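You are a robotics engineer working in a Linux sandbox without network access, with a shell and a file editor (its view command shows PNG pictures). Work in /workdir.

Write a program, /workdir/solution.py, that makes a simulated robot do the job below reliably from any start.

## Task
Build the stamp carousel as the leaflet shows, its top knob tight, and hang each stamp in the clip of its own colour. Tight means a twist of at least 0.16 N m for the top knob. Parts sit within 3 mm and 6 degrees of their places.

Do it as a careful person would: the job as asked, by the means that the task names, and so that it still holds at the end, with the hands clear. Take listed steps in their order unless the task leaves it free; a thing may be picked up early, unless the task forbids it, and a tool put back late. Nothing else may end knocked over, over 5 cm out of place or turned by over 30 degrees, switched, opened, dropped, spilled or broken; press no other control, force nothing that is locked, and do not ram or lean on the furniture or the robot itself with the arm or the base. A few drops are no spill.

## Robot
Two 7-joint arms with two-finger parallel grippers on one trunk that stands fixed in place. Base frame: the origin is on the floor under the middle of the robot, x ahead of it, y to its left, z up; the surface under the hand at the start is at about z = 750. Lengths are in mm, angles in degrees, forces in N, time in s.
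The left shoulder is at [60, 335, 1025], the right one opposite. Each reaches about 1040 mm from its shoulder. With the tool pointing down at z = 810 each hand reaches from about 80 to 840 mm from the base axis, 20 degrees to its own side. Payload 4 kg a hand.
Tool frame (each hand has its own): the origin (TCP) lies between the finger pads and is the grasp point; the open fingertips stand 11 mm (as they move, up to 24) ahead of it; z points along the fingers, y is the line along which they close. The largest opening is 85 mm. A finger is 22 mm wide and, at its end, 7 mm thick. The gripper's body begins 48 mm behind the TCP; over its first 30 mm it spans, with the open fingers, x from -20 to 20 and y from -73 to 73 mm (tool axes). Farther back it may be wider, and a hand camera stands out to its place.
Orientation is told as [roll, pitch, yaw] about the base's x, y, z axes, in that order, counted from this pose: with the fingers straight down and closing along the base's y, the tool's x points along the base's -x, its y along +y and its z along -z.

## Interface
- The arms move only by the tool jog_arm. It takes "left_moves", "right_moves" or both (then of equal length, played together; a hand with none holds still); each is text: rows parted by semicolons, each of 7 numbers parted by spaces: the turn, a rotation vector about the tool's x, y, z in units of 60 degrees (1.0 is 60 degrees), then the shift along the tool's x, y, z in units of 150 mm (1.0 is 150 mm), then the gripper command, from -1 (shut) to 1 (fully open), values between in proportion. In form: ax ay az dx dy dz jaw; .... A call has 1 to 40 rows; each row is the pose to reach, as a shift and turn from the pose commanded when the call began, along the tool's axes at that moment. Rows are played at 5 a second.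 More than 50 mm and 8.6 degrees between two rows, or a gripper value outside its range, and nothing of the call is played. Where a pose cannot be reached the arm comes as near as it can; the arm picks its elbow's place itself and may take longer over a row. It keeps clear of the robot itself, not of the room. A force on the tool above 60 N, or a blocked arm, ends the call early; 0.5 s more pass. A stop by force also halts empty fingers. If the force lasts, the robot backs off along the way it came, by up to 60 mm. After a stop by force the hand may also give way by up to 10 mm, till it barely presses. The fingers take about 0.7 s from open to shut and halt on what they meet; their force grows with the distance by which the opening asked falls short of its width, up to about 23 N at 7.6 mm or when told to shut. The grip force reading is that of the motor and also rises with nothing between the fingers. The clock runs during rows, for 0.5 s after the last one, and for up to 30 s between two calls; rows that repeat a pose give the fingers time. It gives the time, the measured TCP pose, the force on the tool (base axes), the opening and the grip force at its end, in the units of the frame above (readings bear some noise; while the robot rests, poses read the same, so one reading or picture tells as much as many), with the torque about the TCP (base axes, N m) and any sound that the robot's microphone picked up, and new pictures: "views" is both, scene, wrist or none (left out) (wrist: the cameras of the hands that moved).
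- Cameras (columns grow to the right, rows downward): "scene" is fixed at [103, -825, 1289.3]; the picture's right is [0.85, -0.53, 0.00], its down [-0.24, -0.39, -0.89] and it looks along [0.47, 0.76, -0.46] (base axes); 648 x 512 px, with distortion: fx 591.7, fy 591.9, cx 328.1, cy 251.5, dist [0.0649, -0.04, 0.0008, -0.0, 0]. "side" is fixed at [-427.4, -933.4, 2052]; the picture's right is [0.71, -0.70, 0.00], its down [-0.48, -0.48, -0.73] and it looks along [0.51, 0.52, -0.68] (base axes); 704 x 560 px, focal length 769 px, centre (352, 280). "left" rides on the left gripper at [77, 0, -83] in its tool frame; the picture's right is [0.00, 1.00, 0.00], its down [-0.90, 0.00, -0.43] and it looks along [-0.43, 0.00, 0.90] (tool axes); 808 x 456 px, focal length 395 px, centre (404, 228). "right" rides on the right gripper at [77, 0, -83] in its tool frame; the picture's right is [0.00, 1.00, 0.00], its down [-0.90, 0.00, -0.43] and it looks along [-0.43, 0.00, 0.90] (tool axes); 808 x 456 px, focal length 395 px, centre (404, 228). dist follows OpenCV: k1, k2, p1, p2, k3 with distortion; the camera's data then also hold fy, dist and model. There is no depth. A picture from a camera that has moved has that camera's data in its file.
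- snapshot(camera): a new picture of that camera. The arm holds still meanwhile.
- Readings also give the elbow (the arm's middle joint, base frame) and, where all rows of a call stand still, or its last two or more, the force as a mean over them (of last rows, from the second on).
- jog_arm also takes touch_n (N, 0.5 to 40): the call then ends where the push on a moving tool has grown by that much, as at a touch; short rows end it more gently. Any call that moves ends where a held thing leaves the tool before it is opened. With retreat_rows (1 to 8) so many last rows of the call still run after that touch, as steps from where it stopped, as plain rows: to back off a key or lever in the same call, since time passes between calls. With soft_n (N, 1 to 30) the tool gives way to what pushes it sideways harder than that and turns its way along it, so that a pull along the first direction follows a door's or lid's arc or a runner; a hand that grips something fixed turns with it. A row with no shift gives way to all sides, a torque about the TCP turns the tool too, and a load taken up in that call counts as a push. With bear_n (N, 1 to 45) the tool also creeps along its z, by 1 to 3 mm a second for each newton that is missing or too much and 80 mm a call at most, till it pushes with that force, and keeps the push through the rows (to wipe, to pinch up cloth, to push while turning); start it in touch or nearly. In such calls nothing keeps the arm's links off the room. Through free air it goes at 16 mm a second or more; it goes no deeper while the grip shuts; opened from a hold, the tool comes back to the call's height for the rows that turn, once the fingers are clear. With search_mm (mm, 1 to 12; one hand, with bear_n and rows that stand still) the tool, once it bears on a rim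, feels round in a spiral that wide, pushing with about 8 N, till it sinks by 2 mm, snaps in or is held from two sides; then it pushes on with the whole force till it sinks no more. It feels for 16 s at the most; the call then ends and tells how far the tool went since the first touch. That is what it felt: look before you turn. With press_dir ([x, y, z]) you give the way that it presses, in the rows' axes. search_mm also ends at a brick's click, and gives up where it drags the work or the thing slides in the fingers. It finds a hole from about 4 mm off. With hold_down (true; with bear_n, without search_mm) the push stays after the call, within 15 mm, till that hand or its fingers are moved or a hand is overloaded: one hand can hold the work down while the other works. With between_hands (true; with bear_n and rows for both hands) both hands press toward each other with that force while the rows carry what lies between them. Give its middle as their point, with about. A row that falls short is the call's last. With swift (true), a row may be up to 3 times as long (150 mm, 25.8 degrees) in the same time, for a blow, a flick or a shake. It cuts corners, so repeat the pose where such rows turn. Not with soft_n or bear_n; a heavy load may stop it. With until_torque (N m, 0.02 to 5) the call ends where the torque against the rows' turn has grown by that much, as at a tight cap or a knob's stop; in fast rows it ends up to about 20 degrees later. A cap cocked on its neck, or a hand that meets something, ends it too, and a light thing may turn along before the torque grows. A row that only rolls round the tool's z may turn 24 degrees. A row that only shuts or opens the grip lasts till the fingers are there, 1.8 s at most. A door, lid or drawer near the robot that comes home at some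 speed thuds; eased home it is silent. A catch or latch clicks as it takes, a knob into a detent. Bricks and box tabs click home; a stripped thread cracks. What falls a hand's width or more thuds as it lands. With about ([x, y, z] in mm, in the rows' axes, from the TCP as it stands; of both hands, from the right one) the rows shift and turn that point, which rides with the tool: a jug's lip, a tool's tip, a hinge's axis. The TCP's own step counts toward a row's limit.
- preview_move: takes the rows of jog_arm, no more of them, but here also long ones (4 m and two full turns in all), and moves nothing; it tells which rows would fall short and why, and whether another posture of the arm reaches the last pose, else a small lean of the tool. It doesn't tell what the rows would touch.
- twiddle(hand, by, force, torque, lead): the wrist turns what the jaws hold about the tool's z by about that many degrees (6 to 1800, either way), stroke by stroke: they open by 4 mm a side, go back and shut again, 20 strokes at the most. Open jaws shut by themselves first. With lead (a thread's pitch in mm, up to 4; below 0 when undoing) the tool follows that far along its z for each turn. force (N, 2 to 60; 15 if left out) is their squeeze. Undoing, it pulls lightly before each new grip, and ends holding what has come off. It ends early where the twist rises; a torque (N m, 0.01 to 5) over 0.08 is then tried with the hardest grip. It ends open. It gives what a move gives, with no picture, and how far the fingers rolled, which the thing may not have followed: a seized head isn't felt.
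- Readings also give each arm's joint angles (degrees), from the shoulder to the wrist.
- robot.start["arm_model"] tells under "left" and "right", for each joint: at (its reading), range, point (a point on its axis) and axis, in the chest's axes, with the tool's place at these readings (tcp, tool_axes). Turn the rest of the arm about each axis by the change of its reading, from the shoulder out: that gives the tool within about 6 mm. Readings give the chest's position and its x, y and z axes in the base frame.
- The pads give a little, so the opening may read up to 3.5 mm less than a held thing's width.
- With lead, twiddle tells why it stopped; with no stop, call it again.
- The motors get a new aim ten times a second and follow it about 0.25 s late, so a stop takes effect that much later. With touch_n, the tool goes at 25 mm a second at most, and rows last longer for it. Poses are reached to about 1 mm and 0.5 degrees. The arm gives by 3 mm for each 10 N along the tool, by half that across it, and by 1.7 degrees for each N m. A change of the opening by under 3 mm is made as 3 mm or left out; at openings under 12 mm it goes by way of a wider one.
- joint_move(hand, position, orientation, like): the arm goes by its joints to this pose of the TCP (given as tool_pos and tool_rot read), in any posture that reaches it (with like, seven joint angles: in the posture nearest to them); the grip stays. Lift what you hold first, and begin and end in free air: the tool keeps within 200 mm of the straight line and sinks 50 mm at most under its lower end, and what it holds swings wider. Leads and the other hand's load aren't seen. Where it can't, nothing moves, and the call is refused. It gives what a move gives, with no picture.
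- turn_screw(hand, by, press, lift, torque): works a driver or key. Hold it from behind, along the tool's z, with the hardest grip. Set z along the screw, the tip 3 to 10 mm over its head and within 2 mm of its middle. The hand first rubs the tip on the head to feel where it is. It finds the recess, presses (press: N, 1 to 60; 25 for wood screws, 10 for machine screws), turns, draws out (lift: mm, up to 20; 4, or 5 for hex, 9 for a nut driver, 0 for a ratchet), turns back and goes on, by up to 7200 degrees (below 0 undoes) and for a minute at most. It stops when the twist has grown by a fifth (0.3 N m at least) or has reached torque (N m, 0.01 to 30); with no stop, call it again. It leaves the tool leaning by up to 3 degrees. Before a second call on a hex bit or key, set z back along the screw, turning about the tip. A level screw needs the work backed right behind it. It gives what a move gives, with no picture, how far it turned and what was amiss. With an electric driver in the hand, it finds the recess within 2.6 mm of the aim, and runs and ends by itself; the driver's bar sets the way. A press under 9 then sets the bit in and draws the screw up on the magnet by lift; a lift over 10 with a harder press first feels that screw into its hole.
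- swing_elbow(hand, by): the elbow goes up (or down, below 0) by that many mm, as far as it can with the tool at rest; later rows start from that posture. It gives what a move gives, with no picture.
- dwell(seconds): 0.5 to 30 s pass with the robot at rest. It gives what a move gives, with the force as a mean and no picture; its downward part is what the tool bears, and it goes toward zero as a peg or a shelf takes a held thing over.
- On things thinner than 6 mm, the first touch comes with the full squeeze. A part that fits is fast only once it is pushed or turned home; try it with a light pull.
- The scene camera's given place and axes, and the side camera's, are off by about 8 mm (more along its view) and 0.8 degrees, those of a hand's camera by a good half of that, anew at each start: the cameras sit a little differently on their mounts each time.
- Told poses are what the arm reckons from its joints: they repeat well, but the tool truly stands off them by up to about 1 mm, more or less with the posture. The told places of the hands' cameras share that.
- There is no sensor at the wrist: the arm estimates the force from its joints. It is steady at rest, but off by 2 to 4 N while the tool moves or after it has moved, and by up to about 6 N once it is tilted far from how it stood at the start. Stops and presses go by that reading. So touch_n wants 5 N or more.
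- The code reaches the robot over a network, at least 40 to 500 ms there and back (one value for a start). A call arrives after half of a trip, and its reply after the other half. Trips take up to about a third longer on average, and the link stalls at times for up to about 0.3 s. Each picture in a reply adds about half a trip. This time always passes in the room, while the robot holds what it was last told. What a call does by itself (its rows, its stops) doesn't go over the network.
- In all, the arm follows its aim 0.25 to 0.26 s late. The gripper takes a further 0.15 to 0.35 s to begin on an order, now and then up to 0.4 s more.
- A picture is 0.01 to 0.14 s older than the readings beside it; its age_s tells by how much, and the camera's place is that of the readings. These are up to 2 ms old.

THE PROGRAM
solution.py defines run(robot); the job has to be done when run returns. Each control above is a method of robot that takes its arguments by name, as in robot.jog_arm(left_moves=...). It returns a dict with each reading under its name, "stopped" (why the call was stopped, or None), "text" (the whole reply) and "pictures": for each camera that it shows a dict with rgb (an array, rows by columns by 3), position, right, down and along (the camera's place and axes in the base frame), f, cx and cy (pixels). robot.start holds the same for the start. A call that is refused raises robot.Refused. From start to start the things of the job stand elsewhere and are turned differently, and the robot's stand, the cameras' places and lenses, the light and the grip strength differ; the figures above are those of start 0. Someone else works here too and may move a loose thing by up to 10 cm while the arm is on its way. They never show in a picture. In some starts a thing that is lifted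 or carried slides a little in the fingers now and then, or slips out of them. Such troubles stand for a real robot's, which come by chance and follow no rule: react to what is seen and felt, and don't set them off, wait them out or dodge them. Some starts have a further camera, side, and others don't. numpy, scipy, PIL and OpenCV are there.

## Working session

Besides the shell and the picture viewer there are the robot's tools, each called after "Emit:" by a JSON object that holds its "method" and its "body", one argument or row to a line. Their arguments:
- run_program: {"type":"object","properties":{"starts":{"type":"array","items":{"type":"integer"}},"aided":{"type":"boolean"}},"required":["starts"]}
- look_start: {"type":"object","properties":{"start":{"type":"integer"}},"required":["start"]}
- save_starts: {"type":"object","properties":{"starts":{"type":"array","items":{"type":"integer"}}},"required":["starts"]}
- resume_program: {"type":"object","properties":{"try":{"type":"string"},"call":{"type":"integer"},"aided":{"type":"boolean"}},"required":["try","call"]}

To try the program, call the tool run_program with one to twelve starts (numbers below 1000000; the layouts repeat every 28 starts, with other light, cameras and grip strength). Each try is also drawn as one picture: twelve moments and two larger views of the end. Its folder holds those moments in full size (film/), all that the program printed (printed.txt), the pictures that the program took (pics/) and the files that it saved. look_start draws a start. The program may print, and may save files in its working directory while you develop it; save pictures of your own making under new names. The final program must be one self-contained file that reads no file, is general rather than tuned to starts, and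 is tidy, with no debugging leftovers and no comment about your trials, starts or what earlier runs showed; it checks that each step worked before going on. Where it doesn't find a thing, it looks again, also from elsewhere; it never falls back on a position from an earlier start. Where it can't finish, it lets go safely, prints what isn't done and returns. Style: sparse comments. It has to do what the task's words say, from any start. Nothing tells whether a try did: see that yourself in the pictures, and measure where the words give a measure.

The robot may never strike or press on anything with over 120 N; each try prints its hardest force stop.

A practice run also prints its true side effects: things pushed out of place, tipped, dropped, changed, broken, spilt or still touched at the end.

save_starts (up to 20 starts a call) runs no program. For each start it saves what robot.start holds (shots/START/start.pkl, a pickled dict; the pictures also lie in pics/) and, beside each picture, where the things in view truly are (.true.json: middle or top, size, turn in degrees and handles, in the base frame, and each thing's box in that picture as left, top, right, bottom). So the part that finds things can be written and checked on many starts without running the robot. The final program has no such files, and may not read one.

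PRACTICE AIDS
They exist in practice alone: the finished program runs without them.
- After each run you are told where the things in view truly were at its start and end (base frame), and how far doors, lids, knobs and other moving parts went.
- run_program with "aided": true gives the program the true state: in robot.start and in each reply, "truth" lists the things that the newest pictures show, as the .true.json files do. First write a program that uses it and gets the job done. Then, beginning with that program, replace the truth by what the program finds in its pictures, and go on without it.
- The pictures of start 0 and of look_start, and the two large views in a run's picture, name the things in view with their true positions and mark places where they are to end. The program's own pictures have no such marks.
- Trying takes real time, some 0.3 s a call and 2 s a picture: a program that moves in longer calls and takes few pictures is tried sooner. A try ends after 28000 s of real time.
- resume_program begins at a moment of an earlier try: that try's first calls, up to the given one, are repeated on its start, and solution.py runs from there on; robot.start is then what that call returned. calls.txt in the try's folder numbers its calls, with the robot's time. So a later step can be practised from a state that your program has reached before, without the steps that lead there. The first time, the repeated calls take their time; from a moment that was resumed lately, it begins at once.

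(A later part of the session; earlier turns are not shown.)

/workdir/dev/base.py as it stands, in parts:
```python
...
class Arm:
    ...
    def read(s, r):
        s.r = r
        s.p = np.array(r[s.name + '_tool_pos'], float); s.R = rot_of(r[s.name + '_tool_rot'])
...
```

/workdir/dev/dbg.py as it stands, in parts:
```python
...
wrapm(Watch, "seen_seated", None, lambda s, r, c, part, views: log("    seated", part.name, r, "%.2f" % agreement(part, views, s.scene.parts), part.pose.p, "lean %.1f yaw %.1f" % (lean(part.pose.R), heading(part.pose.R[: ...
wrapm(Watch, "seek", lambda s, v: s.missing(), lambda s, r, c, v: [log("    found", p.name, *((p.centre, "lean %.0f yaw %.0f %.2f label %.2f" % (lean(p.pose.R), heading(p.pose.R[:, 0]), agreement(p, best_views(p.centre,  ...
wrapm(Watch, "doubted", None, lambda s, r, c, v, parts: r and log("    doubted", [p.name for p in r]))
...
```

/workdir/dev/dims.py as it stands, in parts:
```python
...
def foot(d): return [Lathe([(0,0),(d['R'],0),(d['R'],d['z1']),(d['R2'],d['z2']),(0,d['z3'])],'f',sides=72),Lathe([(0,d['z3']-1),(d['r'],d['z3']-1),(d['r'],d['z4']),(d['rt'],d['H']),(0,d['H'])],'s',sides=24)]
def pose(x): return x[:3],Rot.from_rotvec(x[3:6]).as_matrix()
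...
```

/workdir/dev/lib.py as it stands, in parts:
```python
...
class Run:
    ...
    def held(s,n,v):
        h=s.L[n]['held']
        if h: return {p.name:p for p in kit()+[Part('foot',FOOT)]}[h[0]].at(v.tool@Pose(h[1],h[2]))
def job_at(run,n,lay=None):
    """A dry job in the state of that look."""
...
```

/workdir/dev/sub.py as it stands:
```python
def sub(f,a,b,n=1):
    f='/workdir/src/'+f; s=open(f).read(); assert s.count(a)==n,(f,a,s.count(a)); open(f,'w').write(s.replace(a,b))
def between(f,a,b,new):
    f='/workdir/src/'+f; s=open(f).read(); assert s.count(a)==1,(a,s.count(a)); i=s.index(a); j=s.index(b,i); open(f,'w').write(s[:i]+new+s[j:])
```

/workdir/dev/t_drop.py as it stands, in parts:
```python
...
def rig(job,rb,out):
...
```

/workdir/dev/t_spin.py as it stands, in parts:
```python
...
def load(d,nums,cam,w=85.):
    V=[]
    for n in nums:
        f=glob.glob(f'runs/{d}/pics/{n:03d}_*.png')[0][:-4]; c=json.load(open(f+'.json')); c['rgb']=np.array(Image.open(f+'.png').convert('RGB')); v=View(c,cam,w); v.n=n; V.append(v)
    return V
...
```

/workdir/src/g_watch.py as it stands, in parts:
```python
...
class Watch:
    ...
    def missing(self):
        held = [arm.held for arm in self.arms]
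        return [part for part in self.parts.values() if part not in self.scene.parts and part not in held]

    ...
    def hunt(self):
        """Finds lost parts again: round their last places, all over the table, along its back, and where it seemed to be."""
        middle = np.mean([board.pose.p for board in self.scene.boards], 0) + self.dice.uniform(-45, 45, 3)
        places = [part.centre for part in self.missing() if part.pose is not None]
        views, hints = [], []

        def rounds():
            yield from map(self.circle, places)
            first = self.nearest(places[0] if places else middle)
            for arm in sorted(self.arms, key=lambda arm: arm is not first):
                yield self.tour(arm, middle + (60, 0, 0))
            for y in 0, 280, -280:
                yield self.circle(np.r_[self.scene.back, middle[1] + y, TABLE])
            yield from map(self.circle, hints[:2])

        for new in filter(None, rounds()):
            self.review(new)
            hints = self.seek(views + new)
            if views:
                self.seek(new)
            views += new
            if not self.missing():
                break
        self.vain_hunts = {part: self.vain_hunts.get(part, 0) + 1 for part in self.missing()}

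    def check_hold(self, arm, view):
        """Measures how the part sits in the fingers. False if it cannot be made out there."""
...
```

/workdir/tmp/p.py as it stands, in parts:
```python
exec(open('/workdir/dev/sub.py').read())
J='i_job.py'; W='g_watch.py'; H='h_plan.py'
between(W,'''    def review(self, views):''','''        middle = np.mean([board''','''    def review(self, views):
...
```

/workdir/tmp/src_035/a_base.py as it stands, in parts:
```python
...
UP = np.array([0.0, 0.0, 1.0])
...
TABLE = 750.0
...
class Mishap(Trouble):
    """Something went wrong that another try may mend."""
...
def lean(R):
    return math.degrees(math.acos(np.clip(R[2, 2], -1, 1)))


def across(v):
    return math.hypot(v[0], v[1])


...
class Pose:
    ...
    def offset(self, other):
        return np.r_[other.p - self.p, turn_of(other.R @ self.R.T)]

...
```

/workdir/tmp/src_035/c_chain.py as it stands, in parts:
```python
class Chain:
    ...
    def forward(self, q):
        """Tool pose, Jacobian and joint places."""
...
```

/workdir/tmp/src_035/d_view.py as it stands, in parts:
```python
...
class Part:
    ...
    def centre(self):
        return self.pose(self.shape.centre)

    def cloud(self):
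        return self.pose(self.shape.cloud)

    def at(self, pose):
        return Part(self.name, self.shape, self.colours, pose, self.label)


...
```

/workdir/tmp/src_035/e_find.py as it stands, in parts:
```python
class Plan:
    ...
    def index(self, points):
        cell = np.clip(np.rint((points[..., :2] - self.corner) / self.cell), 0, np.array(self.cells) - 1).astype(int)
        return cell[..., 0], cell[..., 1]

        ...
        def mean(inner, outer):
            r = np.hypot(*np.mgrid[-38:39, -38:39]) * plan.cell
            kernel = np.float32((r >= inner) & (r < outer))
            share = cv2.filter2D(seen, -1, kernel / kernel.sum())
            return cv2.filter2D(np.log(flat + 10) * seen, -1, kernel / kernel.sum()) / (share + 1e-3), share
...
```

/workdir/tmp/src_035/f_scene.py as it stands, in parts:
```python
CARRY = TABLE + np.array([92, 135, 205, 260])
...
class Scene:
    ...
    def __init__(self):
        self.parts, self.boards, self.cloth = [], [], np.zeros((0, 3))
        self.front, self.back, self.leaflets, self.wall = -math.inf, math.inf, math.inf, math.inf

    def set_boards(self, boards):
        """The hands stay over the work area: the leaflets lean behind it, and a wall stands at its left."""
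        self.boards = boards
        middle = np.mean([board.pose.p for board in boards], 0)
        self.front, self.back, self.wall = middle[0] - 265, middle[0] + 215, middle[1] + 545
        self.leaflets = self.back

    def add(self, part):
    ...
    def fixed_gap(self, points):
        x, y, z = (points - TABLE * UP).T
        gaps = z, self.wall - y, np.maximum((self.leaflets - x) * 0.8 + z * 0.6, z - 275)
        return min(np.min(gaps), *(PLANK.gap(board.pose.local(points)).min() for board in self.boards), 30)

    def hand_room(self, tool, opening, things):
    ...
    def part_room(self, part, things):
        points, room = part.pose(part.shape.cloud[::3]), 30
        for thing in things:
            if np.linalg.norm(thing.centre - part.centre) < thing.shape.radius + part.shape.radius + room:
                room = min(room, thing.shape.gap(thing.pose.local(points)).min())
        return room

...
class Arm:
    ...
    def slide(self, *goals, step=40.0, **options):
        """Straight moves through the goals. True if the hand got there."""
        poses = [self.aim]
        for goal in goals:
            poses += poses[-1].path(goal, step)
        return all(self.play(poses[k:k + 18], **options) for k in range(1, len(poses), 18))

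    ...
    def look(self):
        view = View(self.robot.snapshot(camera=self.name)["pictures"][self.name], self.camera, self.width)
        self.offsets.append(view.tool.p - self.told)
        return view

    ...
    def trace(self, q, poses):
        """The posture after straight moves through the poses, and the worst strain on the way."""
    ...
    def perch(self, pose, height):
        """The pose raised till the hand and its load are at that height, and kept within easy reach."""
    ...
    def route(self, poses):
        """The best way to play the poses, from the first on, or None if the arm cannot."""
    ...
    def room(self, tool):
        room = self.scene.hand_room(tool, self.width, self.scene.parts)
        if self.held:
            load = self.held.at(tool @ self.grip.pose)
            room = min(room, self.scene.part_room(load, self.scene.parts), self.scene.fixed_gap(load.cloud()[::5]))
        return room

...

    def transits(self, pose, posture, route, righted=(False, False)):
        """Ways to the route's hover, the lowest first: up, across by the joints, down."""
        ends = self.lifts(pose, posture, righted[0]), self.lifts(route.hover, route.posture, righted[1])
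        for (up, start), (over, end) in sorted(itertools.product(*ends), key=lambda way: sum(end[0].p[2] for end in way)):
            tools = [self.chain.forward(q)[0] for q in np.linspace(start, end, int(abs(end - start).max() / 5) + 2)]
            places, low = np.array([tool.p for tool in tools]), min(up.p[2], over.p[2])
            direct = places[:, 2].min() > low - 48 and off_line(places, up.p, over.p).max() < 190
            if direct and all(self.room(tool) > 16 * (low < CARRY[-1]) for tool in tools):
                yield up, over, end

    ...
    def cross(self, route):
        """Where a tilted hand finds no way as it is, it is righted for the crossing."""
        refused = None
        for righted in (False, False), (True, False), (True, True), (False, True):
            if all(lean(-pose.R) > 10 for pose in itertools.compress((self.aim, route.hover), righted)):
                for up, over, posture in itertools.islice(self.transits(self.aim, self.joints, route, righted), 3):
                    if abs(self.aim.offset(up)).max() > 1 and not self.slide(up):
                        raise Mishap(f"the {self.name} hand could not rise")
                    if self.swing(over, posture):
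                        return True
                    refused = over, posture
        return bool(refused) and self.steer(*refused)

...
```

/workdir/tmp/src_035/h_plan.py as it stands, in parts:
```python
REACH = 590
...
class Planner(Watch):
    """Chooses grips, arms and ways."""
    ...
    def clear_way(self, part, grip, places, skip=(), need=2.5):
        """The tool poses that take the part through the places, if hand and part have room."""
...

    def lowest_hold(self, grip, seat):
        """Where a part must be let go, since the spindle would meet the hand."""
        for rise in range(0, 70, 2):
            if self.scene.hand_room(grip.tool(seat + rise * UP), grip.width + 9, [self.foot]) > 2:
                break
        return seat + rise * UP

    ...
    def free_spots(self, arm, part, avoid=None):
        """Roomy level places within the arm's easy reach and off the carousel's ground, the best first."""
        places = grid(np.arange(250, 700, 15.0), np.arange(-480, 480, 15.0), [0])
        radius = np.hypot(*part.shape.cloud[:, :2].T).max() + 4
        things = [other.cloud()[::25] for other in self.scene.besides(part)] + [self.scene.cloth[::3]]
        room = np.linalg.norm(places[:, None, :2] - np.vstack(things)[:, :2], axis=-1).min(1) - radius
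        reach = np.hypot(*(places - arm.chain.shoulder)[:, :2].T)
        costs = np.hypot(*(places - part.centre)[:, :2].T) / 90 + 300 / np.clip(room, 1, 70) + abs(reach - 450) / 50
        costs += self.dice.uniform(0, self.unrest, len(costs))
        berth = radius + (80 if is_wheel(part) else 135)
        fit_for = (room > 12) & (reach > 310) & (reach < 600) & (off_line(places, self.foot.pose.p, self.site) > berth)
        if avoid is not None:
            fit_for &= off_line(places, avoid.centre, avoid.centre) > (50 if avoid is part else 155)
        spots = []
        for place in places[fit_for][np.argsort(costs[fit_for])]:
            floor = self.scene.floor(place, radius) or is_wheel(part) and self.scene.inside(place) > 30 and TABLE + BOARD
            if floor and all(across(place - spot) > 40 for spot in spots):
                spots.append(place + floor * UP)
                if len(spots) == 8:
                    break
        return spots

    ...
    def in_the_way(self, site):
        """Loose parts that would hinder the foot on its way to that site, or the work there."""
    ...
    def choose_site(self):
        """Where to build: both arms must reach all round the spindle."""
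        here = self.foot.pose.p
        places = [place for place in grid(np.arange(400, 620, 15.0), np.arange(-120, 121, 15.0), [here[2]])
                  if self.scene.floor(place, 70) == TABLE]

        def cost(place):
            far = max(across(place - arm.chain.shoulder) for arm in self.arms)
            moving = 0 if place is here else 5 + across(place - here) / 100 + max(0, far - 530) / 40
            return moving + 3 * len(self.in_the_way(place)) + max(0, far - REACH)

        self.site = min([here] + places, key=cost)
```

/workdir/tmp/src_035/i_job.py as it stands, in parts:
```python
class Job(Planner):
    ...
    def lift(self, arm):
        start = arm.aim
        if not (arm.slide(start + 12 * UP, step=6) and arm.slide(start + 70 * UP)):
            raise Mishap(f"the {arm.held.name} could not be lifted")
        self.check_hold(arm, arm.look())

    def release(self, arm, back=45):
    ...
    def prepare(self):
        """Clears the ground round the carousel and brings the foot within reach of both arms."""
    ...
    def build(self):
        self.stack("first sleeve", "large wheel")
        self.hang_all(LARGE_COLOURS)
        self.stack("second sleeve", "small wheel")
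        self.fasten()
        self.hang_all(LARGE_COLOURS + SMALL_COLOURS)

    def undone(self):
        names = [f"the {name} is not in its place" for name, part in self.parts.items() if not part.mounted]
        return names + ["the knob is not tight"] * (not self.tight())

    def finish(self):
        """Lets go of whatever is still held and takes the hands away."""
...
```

View /workdir/tmp/a.png

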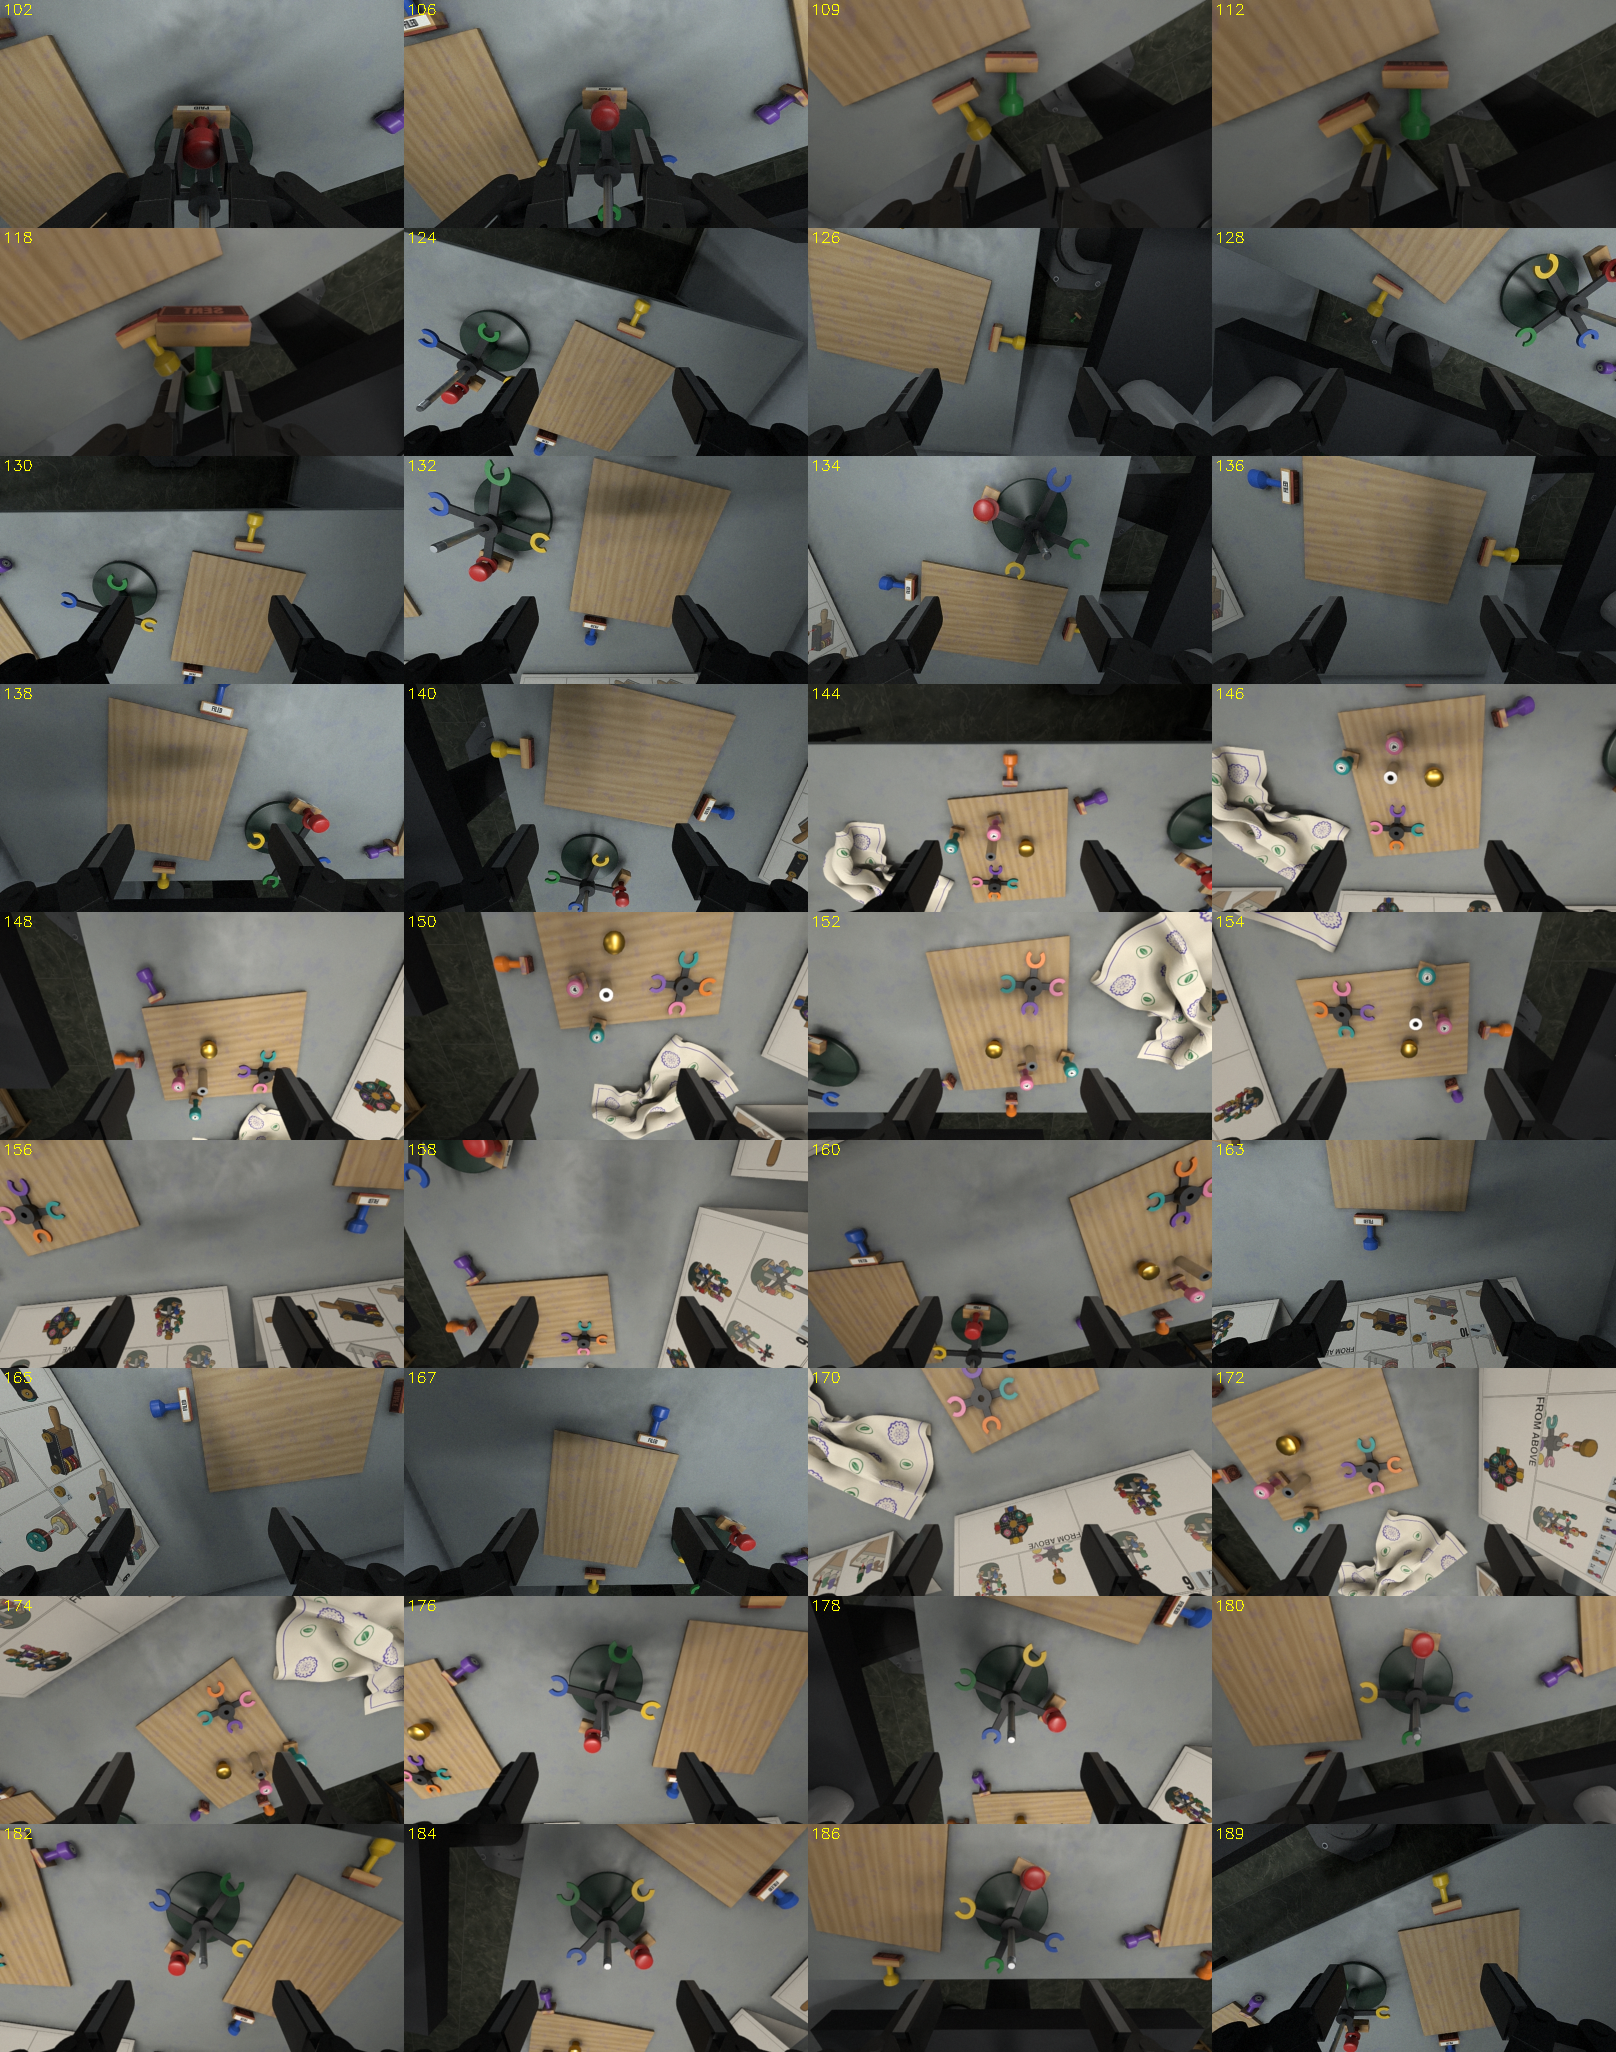

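```bash
cd /workdir; cat dev/dry.py; cat dev/t_mc.py | head -50
```

```text
import sys
exec(open('/workdir/dev/lib.py').read())
class Fake:
    class Refused(Exception): pass
    def __init__(s, lay):
        s.start=pickle.load(open(f'shots/{lay}/start.pkl','rb')); s.arms={}; s.n=0; s.low=99
    def bind(s, job):
        s.job=job
        for a in job.arms: s.arms[a.name]=dict(arm=a,q=a.joints.copy(),pose=a.tool,w=85.)
    def reply(s,**k):
        r=dict(stopped=None,text='',time=s.n,**k); s.n+=1
        for n,a in s.arms.items():
            r[n+'_joint angles']=a['q']; r[n+'_grip_width']=a['w']; r[n+'_ft_force']=np.zeros(3)
            r[n+'_tool_pos']=a['pose'].p-a['arm'].offsets[0]; r[n+'_tool_rot']=Rotation.from_matrix(a['pose'].R@DOWN).as_euler('xyz',degrees=True)
        return r
    def jog_arm(s,left_moves=None,right_moves=None,**k):
        a=s.arms['left' if left_moves else 'right']; P=a['pose']
        for row in (left_moves or right_moves).split(';'):
            x=np.array(row.split(),float); g=P@Pose(x[3:6]*150,turn(x[:3]*60)); q=a['arm'].chain.follow(a['q'],g)
            if q is None or a['arm'].chain.margin(q)<0: print('   FALLS SHORT',g.p,a['q']); break
            a['q'],a['pose']=q,g; a['w']=42.5*(x[6]+1) if x[6]>-0.99 else s.gw
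        return s.reply()
    def joint_move(s,hand,position,orientation,like):
        a=s.arms[hand]; a['q']=np.array(like); a['pose']=Pose(position+a['arm'].offsets[0],Rotation.from_euler('xyz',orientation,degrees=True).as_matrix()@DOWN); return s.reply()
    def twiddle(s,hand,**k):
        s.arms[hand]['w']=44; r=s.reply(**{'fingers rolled':10}); r['stopped']='torque asked'; return r
def dry(lay,edit=None):
    rb=Fake(lay); job=Job(rb); rb.bind(job); P,B=load_found(lay); T0=time.time()
    job.scene.set_boards(B); job.foot.pose=[p for p in P if p.name=='foot'][0].pose; job.scene.parts=[job.foot]
    for p in P:
        if p.name!='foot': job.parts[p.name].pose=p.pose; job.scene.parts.append(job.parts[p.name])
    if edit: edit(job)
    _pick=job.pick; out=[]
    def pick(part,route,grip):
        rb.gw=grip.width; out.append('%s%s/%s%s t%.0f c%.0f'%('' if grip.firm else 'DRAG ',part.name[:4]+part.name.split()[-1][0],route.arm.name[0],'' if lean(part.pose.R)<5 else ' L%.0f'%lean(part.pose.R),grip.tilt(),route.cost)); return _pick(part,route,grip)
    job.pick=pick
    def hold(arm,view): arm.held.pose=arm.tool@arm.grip.pose; return True
    job.check_hold=hold; job.check_carousel=lambda v:True; job.doubted=lambda v,p:[]; job.find_carousel=lambda:[]
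    def seated(part,views): part.mounted=True; return True
    job.seen_seated=seated
    def hunt():
        for p in job.missing(): print('   hunt',p.name); job.scene.parts.append(p)
    job.hunt=hunt
    f0=job.foot.pose.p
    try: job.prepare(); job.build()
    except Trouble as t: print('  TROUBLE',t)
    job.finish(); print(lay,'%.0fs'%(time.time()-T0),'calls',rb.n,f0[:2].round(),job.foot.pose.p[:2].round(),job.undone(),'|',', '.join(out),flush=True)
Arm.look=lambda s:None
def fit(*a,**k): pass
def agreement(*a,**k): return 1
if __name__=='__main__':
    for l in sys.argv[1:]: dry(int(l))
def mk(lay):
    rb=Fake(lay); job=Job(rb); rb.bind(job); P,B=load_found(lay)
    job.scene.set_boards(B); job.foot.pose=[p for p in P if p.name=='foot'][0].pose; job.scene.parts=[job.foot]
    for p in P:
        if p.name!='foot': job.parts[p.name].pose=p.pose; job.scene.parts.append(job.parts[p.name])
    job.site=job.foot.pose.p
    return job
# python dev/t_mc.py seed lay...  -> whole dry jobs with noisy estimates, slips and moved parts
import sys, io, contextlib, collections, traceback
src=open('/workdir/dev/t_drop.py').read(); exec(src[:src.index('lay=int(sys.argv[1])')])
LAYS=pickle.load(open('tmp/lays.pkl','rb'))
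def rest_at(job,part,rng,place,keep=False):
    for k in range(300):
        if part.shape is KNOB: l,s=rng.choice([0,68,68,68,180]),0
        elif part.shape is TUBE: l,s=rng.choice([0,90,90,90]),0
        elif is_wheel(part): l,s=rng.choice([0,0,0,0,180]),0
        elif part.shape is LARGE_STAMP: l,s=rng.choice([0,93,93]),rng.choice([90,270])
        else: l,s=rng.choice([0,89,89]),rng.choice([0,90,180,270])
        R=part.pose.R if keep else yawed(rng.uniform(0,360))@turn([0,l,0])@yawed(s)
        c=np.r_[place[:2],0]+(50 if keep else rng.uniform(0,90+k))*toward(rng.uniform(0,360))
        if job.scene.inside(c)<-40 or c[0]>job.scene.back-20: continue
        old=part.pose; part.pose=Pose(c-R@part.shape.centre,R); ground(job,part)
        if job.scene.part_room(part,job.scene.besides(part,job.foot))>.5 and across(part.centre-job.foot.pose.p)>(25 if lean(R)>45 else 72)+45*is_wheel(part)+70*keep: return True
        part.pose=old
def mc(lay,seed):
    rng=np.random.default_rng(seed*100+lay); R=Run(LAYS[lay][0]); job=job_at(R,LAYS[lay][1]); rb=job.arms[0].robot; out=[]; rig(job,rb,out)
    bias=rng.uniform(-1.5,1); slips=[3]
    def noise(p): 
        if p is not job.foot and not p.mounted:
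            ground(job,p); p.pose=Pose(p.centre+np.r_[rng.normal(0,.7,2),bias]-yawed(a:=rng.normal(0,2))@p.pose.R@p.shape.centre,yawed(a)@p.pose.R)
    _pd=job.put_down
    def put_down(arm,avoid=None):
        p=arm.held; _pd(arm,avoid); noise(p)
    job.put_down=put_down
    def hunt():
        for p in job.missing(): job.scene.add(p); noise(p)
    job.hunt=hunt
    def seated(part,views):
        if part in job.scene.parts: part.mounted=True
        return part.mounted
    for arm in job.arms:
        def swing(goal,posture,arm=arm,_s=arm.swing):
            if arm.held and arm.held is not job.foot and slips[0] and rng.random()<.1:
                slips[0]-=1; p=arm.let_go(); arm.jaws(arm.grip.width+9)
                rest_at(job,p,rng,arm.aim.p+rng.random()*(goal.p-arm.aim.p)); out.append('SLIP(%s r%.0f L%.0f)'%(p.name[:6],across(p.centre-job.foot.pose.p),lean(p.pose.R))); raise Mishap('slip')
            return _s(goal,posture)
        arm.swing=swing
    moved=rng.choice(list(job.parts)); _cp=job.check_pick; todo=[job.parts[moved]]
    def check_pick(arm,part):
        if part in todo and not part.mounted:
            todo.clear()
            if rest_at(job,part,rng,part.centre,True): job.forget([part]); out.append('MOVED'); raise Mishap('moved')
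        return _cp(arm,part)
    job.check_pick=check_pick
    f=io.StringIO(); t=time.time()
    with contextlib.redirect_stdout(f):
        try: job.prepare(); job.build()
```

```bash
cd /workdir; diff -rq src tmp/src_035; sed -n 50,80p dev/t_mc.py; sed -n 1,45p dev/t_drop.py; python - <<'EOF'
import pickle; L=pickle.load(open('/workdir/tmp/lays.pkl','rb')); print(L)
EOF
```

```text
        try: job.prepare(); job.build()
        except Trouble as e: print('TROUBLE',e)
        except Exception: print(traceback.format_exc())
        job.finish()
    msgs=collections.Counter(m for m in f.getvalue().split('\n') if m not in('','slip','moved'))
    top=collections.Counter(o.split('/')[0] for o in out if '/' in o).most_common(1)[0]
    bad=job.undone() or top[1]>7 or msgs
    print(lay,seed,'%.0fs'%(time.time()-t),'FAIL' if job.undone() else 'ok',len(out),top,dict(msgs) or '',', '.join(out) if bad else '',flush=True)
if __name__=='__main__':
    for seed in map(int,sys.argv[1].split(',')):
        for lay in (map(int,sys.argv[2:]) if sys.argv[2:] else sorted(LAYS)): mc(lay,seed)
import sys, copy, io, contextlib
src=open('/workdir/dev/dry.py').read().replace("if __name__=='__main__':","if 0:")
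exec(src)
def rig(job,rb,out):
    _pick=job.pick
    def pick(part,route,grip):
        rb.gw=grip.width; out.append('%s%s/%s%s t%.0f'%('' if grip.firm else 'DRAG ',part.name[:4],route.arm.name[0],'' if lean(part.pose.R)<5 else ' L%.0f'%lean(part.pose.R),grip.tilt())); return _pick(part,route,grip)
    job.pick=pick
    def hold(arm,view): arm.held.pose=arm.tool@arm.grip.pose; return True
    job.check_hold=hold; job.check_carousel=lambda v:True; job.doubted=lambda v,p:[]; job.find_carousel=lambda:[]
    def seated(part,views):
        if part in job.scene.parts: part.mounted=True
        return part.mounted
    job.seen_seated=seated
    def hunt():
        for p in job.missing(): job.scene.parts.append(p)
    job.hunt=hunt
    _rel=job.release
    def release(arm,back=45):
        p=_rel(arm,back)
        if is_wheel(p) and 45<lean(p.pose.R)<90: p.pose=stood_up(p.pose,p.pose.p); ground(job,p)
        return p
    job.release=release
def ground(job,part):
    pts=part.cloud(); z=TABLE-pts[:,2].min()
    for dz in np.arange(0,30,.5):
        q=pts+(z+dz)*UP
        if min(o.shape.gap(o.pose.local(q)).min() for o in job.scene.boards+[job.foot])>-.3: break
    part.pose=part.pose+(z+dz)*UP
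def dropped(job,part,rng,lo,hi):
    for _ in range(200):
        r=rng.uniform(lo,hi); a=rng.uniform(0,360); h=rng.uniform(0,360)
        if part.shape is KNOB: l,s=rng.choice([0,68,68,68,180]),0
        elif part.shape is TUBE: l,s=90,0
        elif is_wheel(part): l,s=rng.choice([0,180,180]),0
        elif part.shape is LARGE_STAMP: l,s=93,rng.choice([90,270])
        else: l,s=89,rng.choice([0,90,180,270])
        R=yawed(h)@turn([0,l,0])@yawed(s); part.pose=Pose(job.foot.pose.p+r*toward(a)-R@part.shape.centre,R); ground(job,part)
        if lo<0:
            x,_,z=part.cloud().T; part.pose=part.pose+np.array([job.scene.back+hi-(x-.75*(z-TABLE)).max(),rng.uniform(-300,300),0]); ground(job,part); job.scene.parts.remove(part); job.scene.add(part); r,a=part.centre[:2]; h+=a
        if job.scene.part_room(part,[o for o in job.scene.besides(part,job.foot)])>.5 and part.centre[2]<TABLE+36: return r,a,h
lay=int(sys.argv[1]); rng=np.random.default_rng(lay); N=int(sys.argv[3]); lo,hi=map(float,sys.argv[4:6])
for name in sys.argv[2].split(','):
  for k in range(N):
    rb=Fake(lay); job=Job(rb); rb.bind(job); P,B=load_found(lay)
{0: ('021_start28', 29), 3: ('021_start31', 29), 17: ('021_start45', 28), 23: ('027_start51', 30), 5: ('022_start117', 29), 1: ('027_start1', 29), 2: ('027_start2', 28), 4: ('027_start4', 29), 12: ('023_start12', 29), 6: ('023_start6', 30), 8: ('023_start8', 30), 9: ('023_start9', 29), 14: ('026_start14', 29), 15: ('027_start15', 55), 16: ('026_start16', 29), 18: ('026_start18', 29), 22: ('027_start22', 30), 25: ('027_start25', 29), 27: ('027_start27', 29), 7: ('030_start63', 29), 10: ('030_start66', 29), 11: ('029_start39', 29), 13: ('030_start69', 28), 20: ('030_start76', 29), 21: ('029_start49', 28), 24: ('029_start52', 29), 26: ('029_start54', 30)}
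```

```bash
cd /workdir; cat > dev/t_edge.py <<'EOF'
import sys, io, contextlib
src=open('/workdir/dev/t_drop.py').read(); exec(src[:src.index('lay=int(sys.argv[1])')])
LAYS=pickle.load(open('tmp/lays.pkl','rb'))
def go(lay):
    R=Run(LAYS[lay][0]); job=job_at(R,LAYS[lay][1]); rb=job.arms[0].robot; out=[]; rig(job,rb,out); near=[]
    edge=np.mean([b.pose.p[0] for b in job.scene.boards])-225
    for arm in job.arms:
        def rec(kind,tools,arm=arm):
            if arm.held and arm.held is not job.foot:
                c=np.array([(t@arm.grip.pose)(arm.held.shape.centre) for t in tools]); c=c[c[:,2]>TABLE+60]
                if len(c) and c[:,0].min()-edge<75: k=c[:,0].argmin(); near.append('%s %s %.0f h%.0f'%(kind,arm.held.name[:5],c[k,0]-edge,c[k,2]-TABLE))
        def swing(goal,posture,arm=arm,_s=arm.swing,rec=rec):
            rec('J',[arm.chain.forward(q)[0] for q in np.linspace(arm.joints,posture,30)]); return _s(goal,posture)
        def play(poses,arm=arm,_p=arm.play,rec=rec,**k):
            rec('s',poses); return _p(poses,**k)
        arm.swing,arm.play=swing,play
    f=io.StringIO(); t=time.time()
    with contextlib.redirect_stdout(f):
        try: job.prepare(); job.build()
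        except Trouble as e: print('TROUBLE',e)
        job.finish()
    J=[n for n in near if n[0]=='J']
    print(lay,'%.0fs'%(time.time()-t),'FAIL' if job.undone() else 'ok',len(out),'site %.0f'%(job.foot.pose.p[0]-edge),f.getvalue().split('\n')[:-1] or '','slides',len(near)-len(J),'min',min([int(n.split()[-2]) for n in near if n[0]=='s'],default=''),J,flush=True)
for lay in map(int,sys.argv[1:]): go(lay)
EOF
export OMP_NUM_THREADS=1 OPENBLAS_NUM_THREADS=1; (timeout 200 python dev/t_edge.py 25 0 2 4 14 16 > tmp/e1.txt 2>&1 &) ; timeout 200 python dev/t_edge.py 18 22 15 1 3 5 > tmp/e2.txt 2>&1; sleep 5; cat tmp/e1.txt tmp/e2.txt
```

```text
25 18s ok 23 site 152  slides 8 min 39 ['J green 40 h147', 'J yello 39 h104', 'J blue  62 h122', 'J orang 44 h104', 'J purpl 0 h61']
0 24s ok 20 site 194  slides 2 min 58 ['J green 58 h105', 'J green 32 h70']
2 13s ok 15 site 235  slides 0 min  []
4 14s ok 18 site 204  slides 4 min 52 ['J red s 52 h104', 'J secon 71 h118']
14 14s ok 17 site 130  slides 8 min 37 ['J yello 37 h165', 'J blue  22 h89', 'J orang 65 h117']
16 18s ok 18 site 234  slides 4 min 48 ['J green 44 h85', 'J teal  48 h104']
18 16s ok 18 site 287  slides 6 min 33 ['J red s 64 h126', 'J green 33 h104', 'J green 40 h86', 'J orang 66 h104']
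22 15s ok 19 site 253  slides 2 min 54 ['J purpl 54 h104']
15 13s ok 16 site 232  slides 2 min 67 ['J orang 67 h104']
1 12s ok 15 site 230  slides 0 min  []
3 25s ok 19 site 240  slides 0 min  ['J teal  42 h73']
5 21s ok 17 site 283  slides 2 min 73 ['J red s 73 h104']
```

```bash
cd /workdir; cat > tmp/e.py <<'EOF'
exec(open('dev/sub.py').read())
sub('f_scene.py','''        self.front, self.back, self.leaflets, self.wall = -math.inf, math.inf, math.inf, math.inf
''','''        self.front = self.safe = -math.inf
        self.back = self.leaflets = self.wall = math.inf
''')
sub('f_scene.py','''        self.leaflets = self.back
''','''        # What falls in front of the safe line may go over the table's edge.
        self.leaflets, self.safe = self.back, middle[0] - 90
''')
sub('h_plan.py','''    def lowest_hold(self, grip, seat):''','''    def inward_way(self, arm):
        """A low way for the held part from near the table's edge to where it can safely be raised."""
        part = arm.held
        for share, rise, aside in itertools.product((1, 0.6), (0, 52), (0, 0.6, -0.6, 1.2, -1.2)):
            shift = share * (self.scene.safe - part.centre[0]) * np.array([1, aside, 0])
            start = part.pose + rise * UP
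            end = part.at(start + shift)
            if across(end.centre - self.foot.pose.p) > 115 and self.scene.fixed_gap(end.cloud()[::5]) > 8:
                tools = self.clear_way(part, arm.grip, [start, end.pose, end.pose + max(0, 40 - rise) * UP], need=7)
                if tools and arm.trace(arm.joints, tools + [arm.perch(tools[-1], CARRY[2])])[1] < math.inf:
                    return tools
        return [arm.aim + 40 * UP]

    def lowest_hold(self, grip, seat):''')
sub('h_plan.py','''        costs += self.dice.uniform(0, self.unrest, len(costs))
''','''        costs += np.maximum(0, self.scene.safe - places[:, 0]) / 15 + self.dice.uniform(0, self.unrest, len(costs))
''')
sub('i_job.py','''        start = arm.aim
        if not (arm.slide(start + 12 * UP, step=6) and arm.slide(start + 70 * UP)):
            raise Mishap(f"the {arm.held.name} could not be lifted")
        self.check_hold(arm, arm.look())
''','''        start, at_edge = arm.aim, arm.held.centre[0] < self.scene.safe - 25
        if not (arm.slide(start + 12 * UP, step=6) and arm.slide(start + (30 if at_edge else 70) * UP)):
            raise Mishap(f"the {arm.held.name} could not be lifted")
        self.check_hold(arm, arm.look())
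        if at_edge:
            arm.slide(*self.inward_way(arm), step=25)
            self.check_hold(arm, arm.look())
''')
sub('g_watch.py','''        places = [part.centre for part in self.missing() if part.pose is not None]
        views, hints = [], []
''','''        fresh = [part for part in self.missing() if self.vain_hunts.get(part, 0) < 2] or self.missing()
        places = [part.centre for part in fresh if part.pose is not None]
        views, hints = [], []
''')
sub('g_watch.py','''            if not self.missing():
                break
        self.vain_hunts''','''            if not set(fresh) & set(self.missing()):
                break
        self.vain_hunts''')
EOF
python tmp/e.py; export OMP_NUM_THREADS=1 OPENBLAS_NUM_THREADS=1; (timeout 200 python dev/t_edge.py 25 0 2 4 14 16 > tmp/e1.txt 2>&1 &) ; timeout 200 python dev/t_edge.py 18 22 15 1 3 5 > tmp/e2.txt 2>&1; sleep 5; cat tmp/e1.txt tmp/e2.txt
```

```text
25 20s ok 23 site 152  slides 4 min 39 ['J blue  62 h122', 'J purpl 30 h62']
0 25s ok 20 site 194  slides 0 min  ['J green 32 h70']
2 12s ok 15 site 235  slides 0 min  []
4 13s ok 18 site 204  slides 0 min  []
14 13s ok 17 site 130  slides 4 min 37 ['J yello 37 h165', 'J blue  69 h88']
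16 17s ok 18 site 234  slides 2 min 53 ['J green 44 h85']
18 17s ok 18 site 287  slides 2 min 64 ['J green 61 h86']
22 16s ok 19 site 253  slides 0 min  []
15 13s ok 16 site 232  slides 0 min  []
1 12s ok 15 site 230  slides 0 min  ['J purpl 48 h63']
3 23s ok 19 site 240  slides 0 min  ['J teal  64 h68']
5 16s ok 17 site 283  slides 0 min  ['J red s 57 h80']
```

```bash
cd /workdir; cat > tmp/e.py <<'EOF'
exec(open('dev/sub.py').read())
sub('h_plan.py','''            return moving + 3 * len(self.in_the_way(place)) + max(0, far - REACH)
''','''            edgy = max(0, self.scene.safe + 55 - place[0]) / 30
            return moving + edgy + 3 * len(self.in_the_way(place)) + max(0, far - REACH)
''')
sub('h_plan.py','''"""Where to build: both arms must reach all round the spindle."""''','''"""Where to build: both arms must reach all round the spindle, and it should not stand near the table's edge."""''')
EOF
python tmp/e.py; export OMP_NUM_THREADS=1 OPENBLAS_NUM_THREADS=1; (timeout 420 python dev/t_edge.py 25 14 6 7 8 9 10 11 12 > tmp/e1.txt 2>&1; timeout 300 python dev/t_mc.py 7 25 14 0 2 4 16 18 22 > tmp/m1.txt 2>&1; touch tmp/done1) & rm -f tmp/done1; timeout 420 python dev/t_edge.py 13 17 20 21 23 24 26 27 > tmp/e2.txt 2>&1; timeout 300 python dev/t_mc.py 7 15 1 3 5 6 7 8 9 10 > tmp/m2.txt 2>&1; wait; cat tmp/e1.txt tmp/e2.txt tmp/m1.txt tmp/m2.txt | cut -c1-420
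```

```text
25 18s ok 23 site 197  slides 2 min 39 ['J purpl 33 h61']
14 14s ok 17 site 190  slides 0 min  ['J blue  69 h88']
6 11s ok 17 site 213  slides 2 min 71 ['J orang 62 h66']
7 17s ok 18 site 187  slides 2 min 58 []
8 16s ok 17 site 192  slides 4 min 59 ['J teal  9 h67']
9 16s ok 17 site 174  slides 0 min  []
10 13s ok 15 site 183  slides 2 min 45 []
11 20s ok 20 site 180  slides 2 min 58 []
12 12s ok 15 site 198  slides 0 min  []
13 12s ok 17 site 249  slides 0 min  ['J green 53 h84']
17 13s ok 18 site 203  slides 0 min  []
20 17s ok 21 site 273  slides 0 min  []
21 18s ok 16 site 250  slides 0 min  []
23 16s ok 18 site 182  slides 0 min  []
24 13s ok 17 site 198  slides 0 min  []
26 12s ok 16 site 194  slides 6 min 37 []
27 16s ok 19 site 228  slides 0 min  ['J red s 35 h65']
25 7 21s ok 28 ('purp', 4)  
14 7 20s ok 23 ('blue', 4)  
0 7 33s ok 28 ('gree', 4)  
2 7 21s ok 25 ('pink', 4)  
4 7 16s ok 20 ('red ', 3)  
16 7 20s ok 20 ('pink', 3)  
18 7 20s ok 25 ('teal', 4)  
22 7 19s ok 25 ('blue', 4)  
15 7 15s ok 20 ('oran', 3)  
1 7 46s ok 28 ('gree', 5)  
3 7 34s ok 30 ('pink', 5)  
5 7 22s ok 21 ('yell', 3)  
6 7 14s ok 19 ('blue', 3)  
7 7 35s ok 24 ('gree', 3)  
8 7 16s ok 20 ('teal', 3)  
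9 7 24s ok 26 ('red ', 8)  foot/r t0, firs/r t0, MOVED, firs/r t0, larg/l L6 t0, gree/l t0, blue/l t0, yell/r t0, red /l L88 t-115, red /l L90 t-58, SLIP(red st r329 L93), red /l L93 t-90, red /l L90 t58, red /l t0, SLIP(red st r173 L93), red /l L93 t-90, red /l L90 t58, red /l t0, seco/l t0, smal/r t0, knob/r t0, purp/r t0, pink/r t0, oran/r t0, teal/r L92 t45, teal/r t0
10 7 17s ok 23 ('gree', 2)  
```

```bash
cd /workdir; cp -r src tmp/src_036a; cat > tmp/e.py <<'EOF'
exec(open('dev/sub.py').read())
sub('f_scene.py','''    def transits(self, pose, posture, route, righted=(False, False)):
        """Ways to the route's hover, the lowest first: up, across by the joints, down."""''','''    def transits(self, pose, posture, route, righted=(False, False), front=-math.inf):
        """Ways to the route's hover that do not swing out past the front, the lowest first: up, across by the joints, down."""''')
sub('f_scene.py','''            if direct and all(self.room(tool)''','''            direct &= places[:, 0].min() > min(front, up.p[0] - 15, over.p[0] - 15)
            if direct and all(self.room(tool)''')
between('f_scene.py','''        """Where a tilted hand finds no way as it is''','''                    if abs(self.aim.offset(up))''','''        """Where a tilted hand finds no way as it is, or would swing its load off the table, it is righted to cross."""
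        refused, fronts = None, [self.scene.safe - 50] * bool(self.held) + [-math.inf]
        for front, righted in itertools.product(fronts, ((False, False), (True, False), (True, True), (False, True))):
            if all(lean(-pose.R) > 10 for pose in itertools.compress((self.aim, route.hover), righted)):
                for up, over, posture in itertools.islice(self.transits(self.aim, self.joints, route, righted, front), 3):
''')
EOF
python tmp/e.py; export OMP_NUM_THREADS=1 OPENBLAS_NUM_THREADS=1; timeout 200 python dev/t_edge.py 25 8 27 > tmp/e1.txt 2>&1 & timeout 200 python dev/t_edge.py 0 1 16 > tmp/e2.txt 2>&1; wait; cat tmp/e1.txt tmp/e2.txt
```

```text
25 19s ok 23 site 197  slides 2 min 39 []
8 17s ok 17 site 192  slides 4 min 59 []
27 16s ok 19 site 228  slides 0 min  []
0 25s ok 20 site 194  slides 0 min  []
1 13s ok 15 site 230  slides 0 min  []
16 18s ok 18 site 234  slides 2 min 53 ['J green 44 h85']
```

```bash
cd /workdir; export OMP_NUM_THREADS=1 OPENBLAS_NUM_THREADS=1; cat > dev/t_edge2.py <<'EOF'
src=open('/workdir/dev/t_edge.py').read(); exec(src[:src.index('for lay in map')])
def iw(self,arm,_f=Planner.inward_way):
    r=_f(self,arm); p=arm.held
    print('    ',p.name,'lack %.0f'%(self.scene.safe-p.centre[0]),'lean %.0f'%lean(p.pose.R),[(t.p-arm.aim.p).round().tolist() for t in r],'part room %.1f hand room %.1f'%(self.scene.part_room(p,self.scene.parts),self.scene.hand_room(arm.aim,arm.grip.width,self.scene.parts)),file=sys.stderr); return r
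Planner.inward_way=iw
for lay in map(int,sys.argv[1:]): go(lay)
EOF
timeout 200 python dev/t_edge2.py 25 8 10 > tmp/e1.txt 2>&1 & timeout 200 python dev/t_edge2.py 26 16 18 > tmp/e2.txt 2>&1; wait; cat tmp/e1.txt tmp/e2.txt
```

```text
     green stamp lack 95 lean 88 [[-0.0, 0.0, 52.0], [95.0, 0.0, 52.0], [95.0, 0.0, 52.0]] part room 20.5 hand room 18.7
     yellow stamp lack 96 lean 88 [[0.0, -0.0, 52.0], [96.0, -58.0, 52.0], [96.0, -58.0, 52.0]] part room 30.0 hand room 30.0
     orange stamp lack 91 lean 91 [[0.0, -0.0, -0.0], [91.0, -0.0, -0.0], [91.0, -0.0, 40.0]] part room 30.0 hand room 30.0
     purple stamp lack 34 lean 91 [[-0.0, 0.0, 0.0], [34.0, 0.0, 0.0], [34.0, 0.0, 40.0]] part room 30.0 hand room 30.0
25 18s ok 23 site 197  slides 2 min 39 []
     yellow stamp lack 76 lean 0 [[0.0, -0.0, -0.0], [76.0, -0.0, -0.0], [76.0, -0.0, 40.0]] part room 30.0 hand room 30.0
     purple stamp lack 60 lean 0 [[0.0, 0.0, -0.0], [60.0, 0.0, -0.0], [60.0, 0.0, 40.0]] part room 30.0 hand room 30.0
     teal stamp lack 106 lean 92 [[-0.0, -0.0, -0.0], [106.0, -0.0, -0.0], [106.0, -0.0, 40.0]] part room 30.0 hand room 30.0
8 15s ok 17 site 192  slides 4 min 59 []
     yellow stamp lack 90 lean 0 [[0.0, -0.0, 0.0], [90.0, -0.0, 0.0], [90.0, -0.0, 40.0]] part room 30.0 hand room 30.0
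     red stamp lack 35 lean 17 [[0.0, 0.0, 40.0]] part room 30.0 hand room 30.0
     purple stamp lack 92 lean 0 [[-0.0, -0.0, 0.0], [92.0, -0.0, 0.0], [92.0, -0.0, 40.0]] part room 30.0 hand room 30.0
10 13s ok 15 site 183  slides 2 min 45 []
     red stamp lack 68 lean 0 [[-0.0, -0.0, 0.0], [68.0, -0.0, 0.0], [68.0, -0.0, 40.0]] part room 30.0 hand room 30.0
     green stamp lack 67 lean 0 [[-0.0, -0.0, 0.0], [67.0, -0.0, 0.0], [67.0, -0.0, 40.0]] part room 30.0 hand room 30.0
     blue stamp lack 98 lean 18 [[0.0, 0.0, 0.0], [98.0, 0.0, 0.0], [98.0, 0.0, 40.0]] part room 30.0 hand room 30.0
     second sleeve lack 38 lean 90 [[0.0, -0.0, -0.0], [38.0, 23.0, -0.0], [38.0, 23.0, 40.0]] part room 30.0 hand room 30.0
     teal stamp lack 53 lean 0 [[-0.0, -0.0, -0.0], [53.0, -32.0, -0.0], [53.0, -32.0, 40.0]] part room 30.0 hand room 30.0
26 13s ok 16 site 194  slides 6 min 37 []
     green stamp lack 82 lean 88 [[0.0, 0.0, 40.0]] part room 30.0 hand room 30.0
     purple stamp lack 40 lean 0 [[-0.0, 0.0, 0.0], [40.0, 0.0, 0.0], [40.0, 0.0, 40.0]] part room 30.0 hand room 30.0
     teal stamp lack 87 lean 92 [[-0.0, 0.0, 0.0], [87.0, 0.0, 0.0], [87.0, 0.0, 40.0]] part room 30.0 hand room 30.0
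16 17s ok 18 site 234  slides 2 min 53 ['J green 44 h85']
     red stamp lack 71 lean 13 [[-0.0, 0.0, 0.0], [71.0, 0.0, 0.0], [71.0, 0.0, 40.0]] part room 30.0 hand room 30.0
     green stamp lack 102 lean 87 [[-0.0, 0.0, 0.0], [102.0, -61.0, 0.0], [102.0, -61.0, 40.0]] part room 30.0 hand room 30.0
     knob lack 34 lean 0 [[0.0, -0.0, -0.0], [34.0, -0.0, -0.0], [34.0, -0.0, 40.0]] part room 30.0 hand room 30.0
     orange stamp lack 69 lean 92 [[-0.0, 0.0, -0.0], [69.0, 0.0, -0.0], [69.0, 0.0, 40.0]] part room 30.0 hand room 30.0
18 16s ok 18 site 287  slides 2 min 64 ['J green 71 h144']
```

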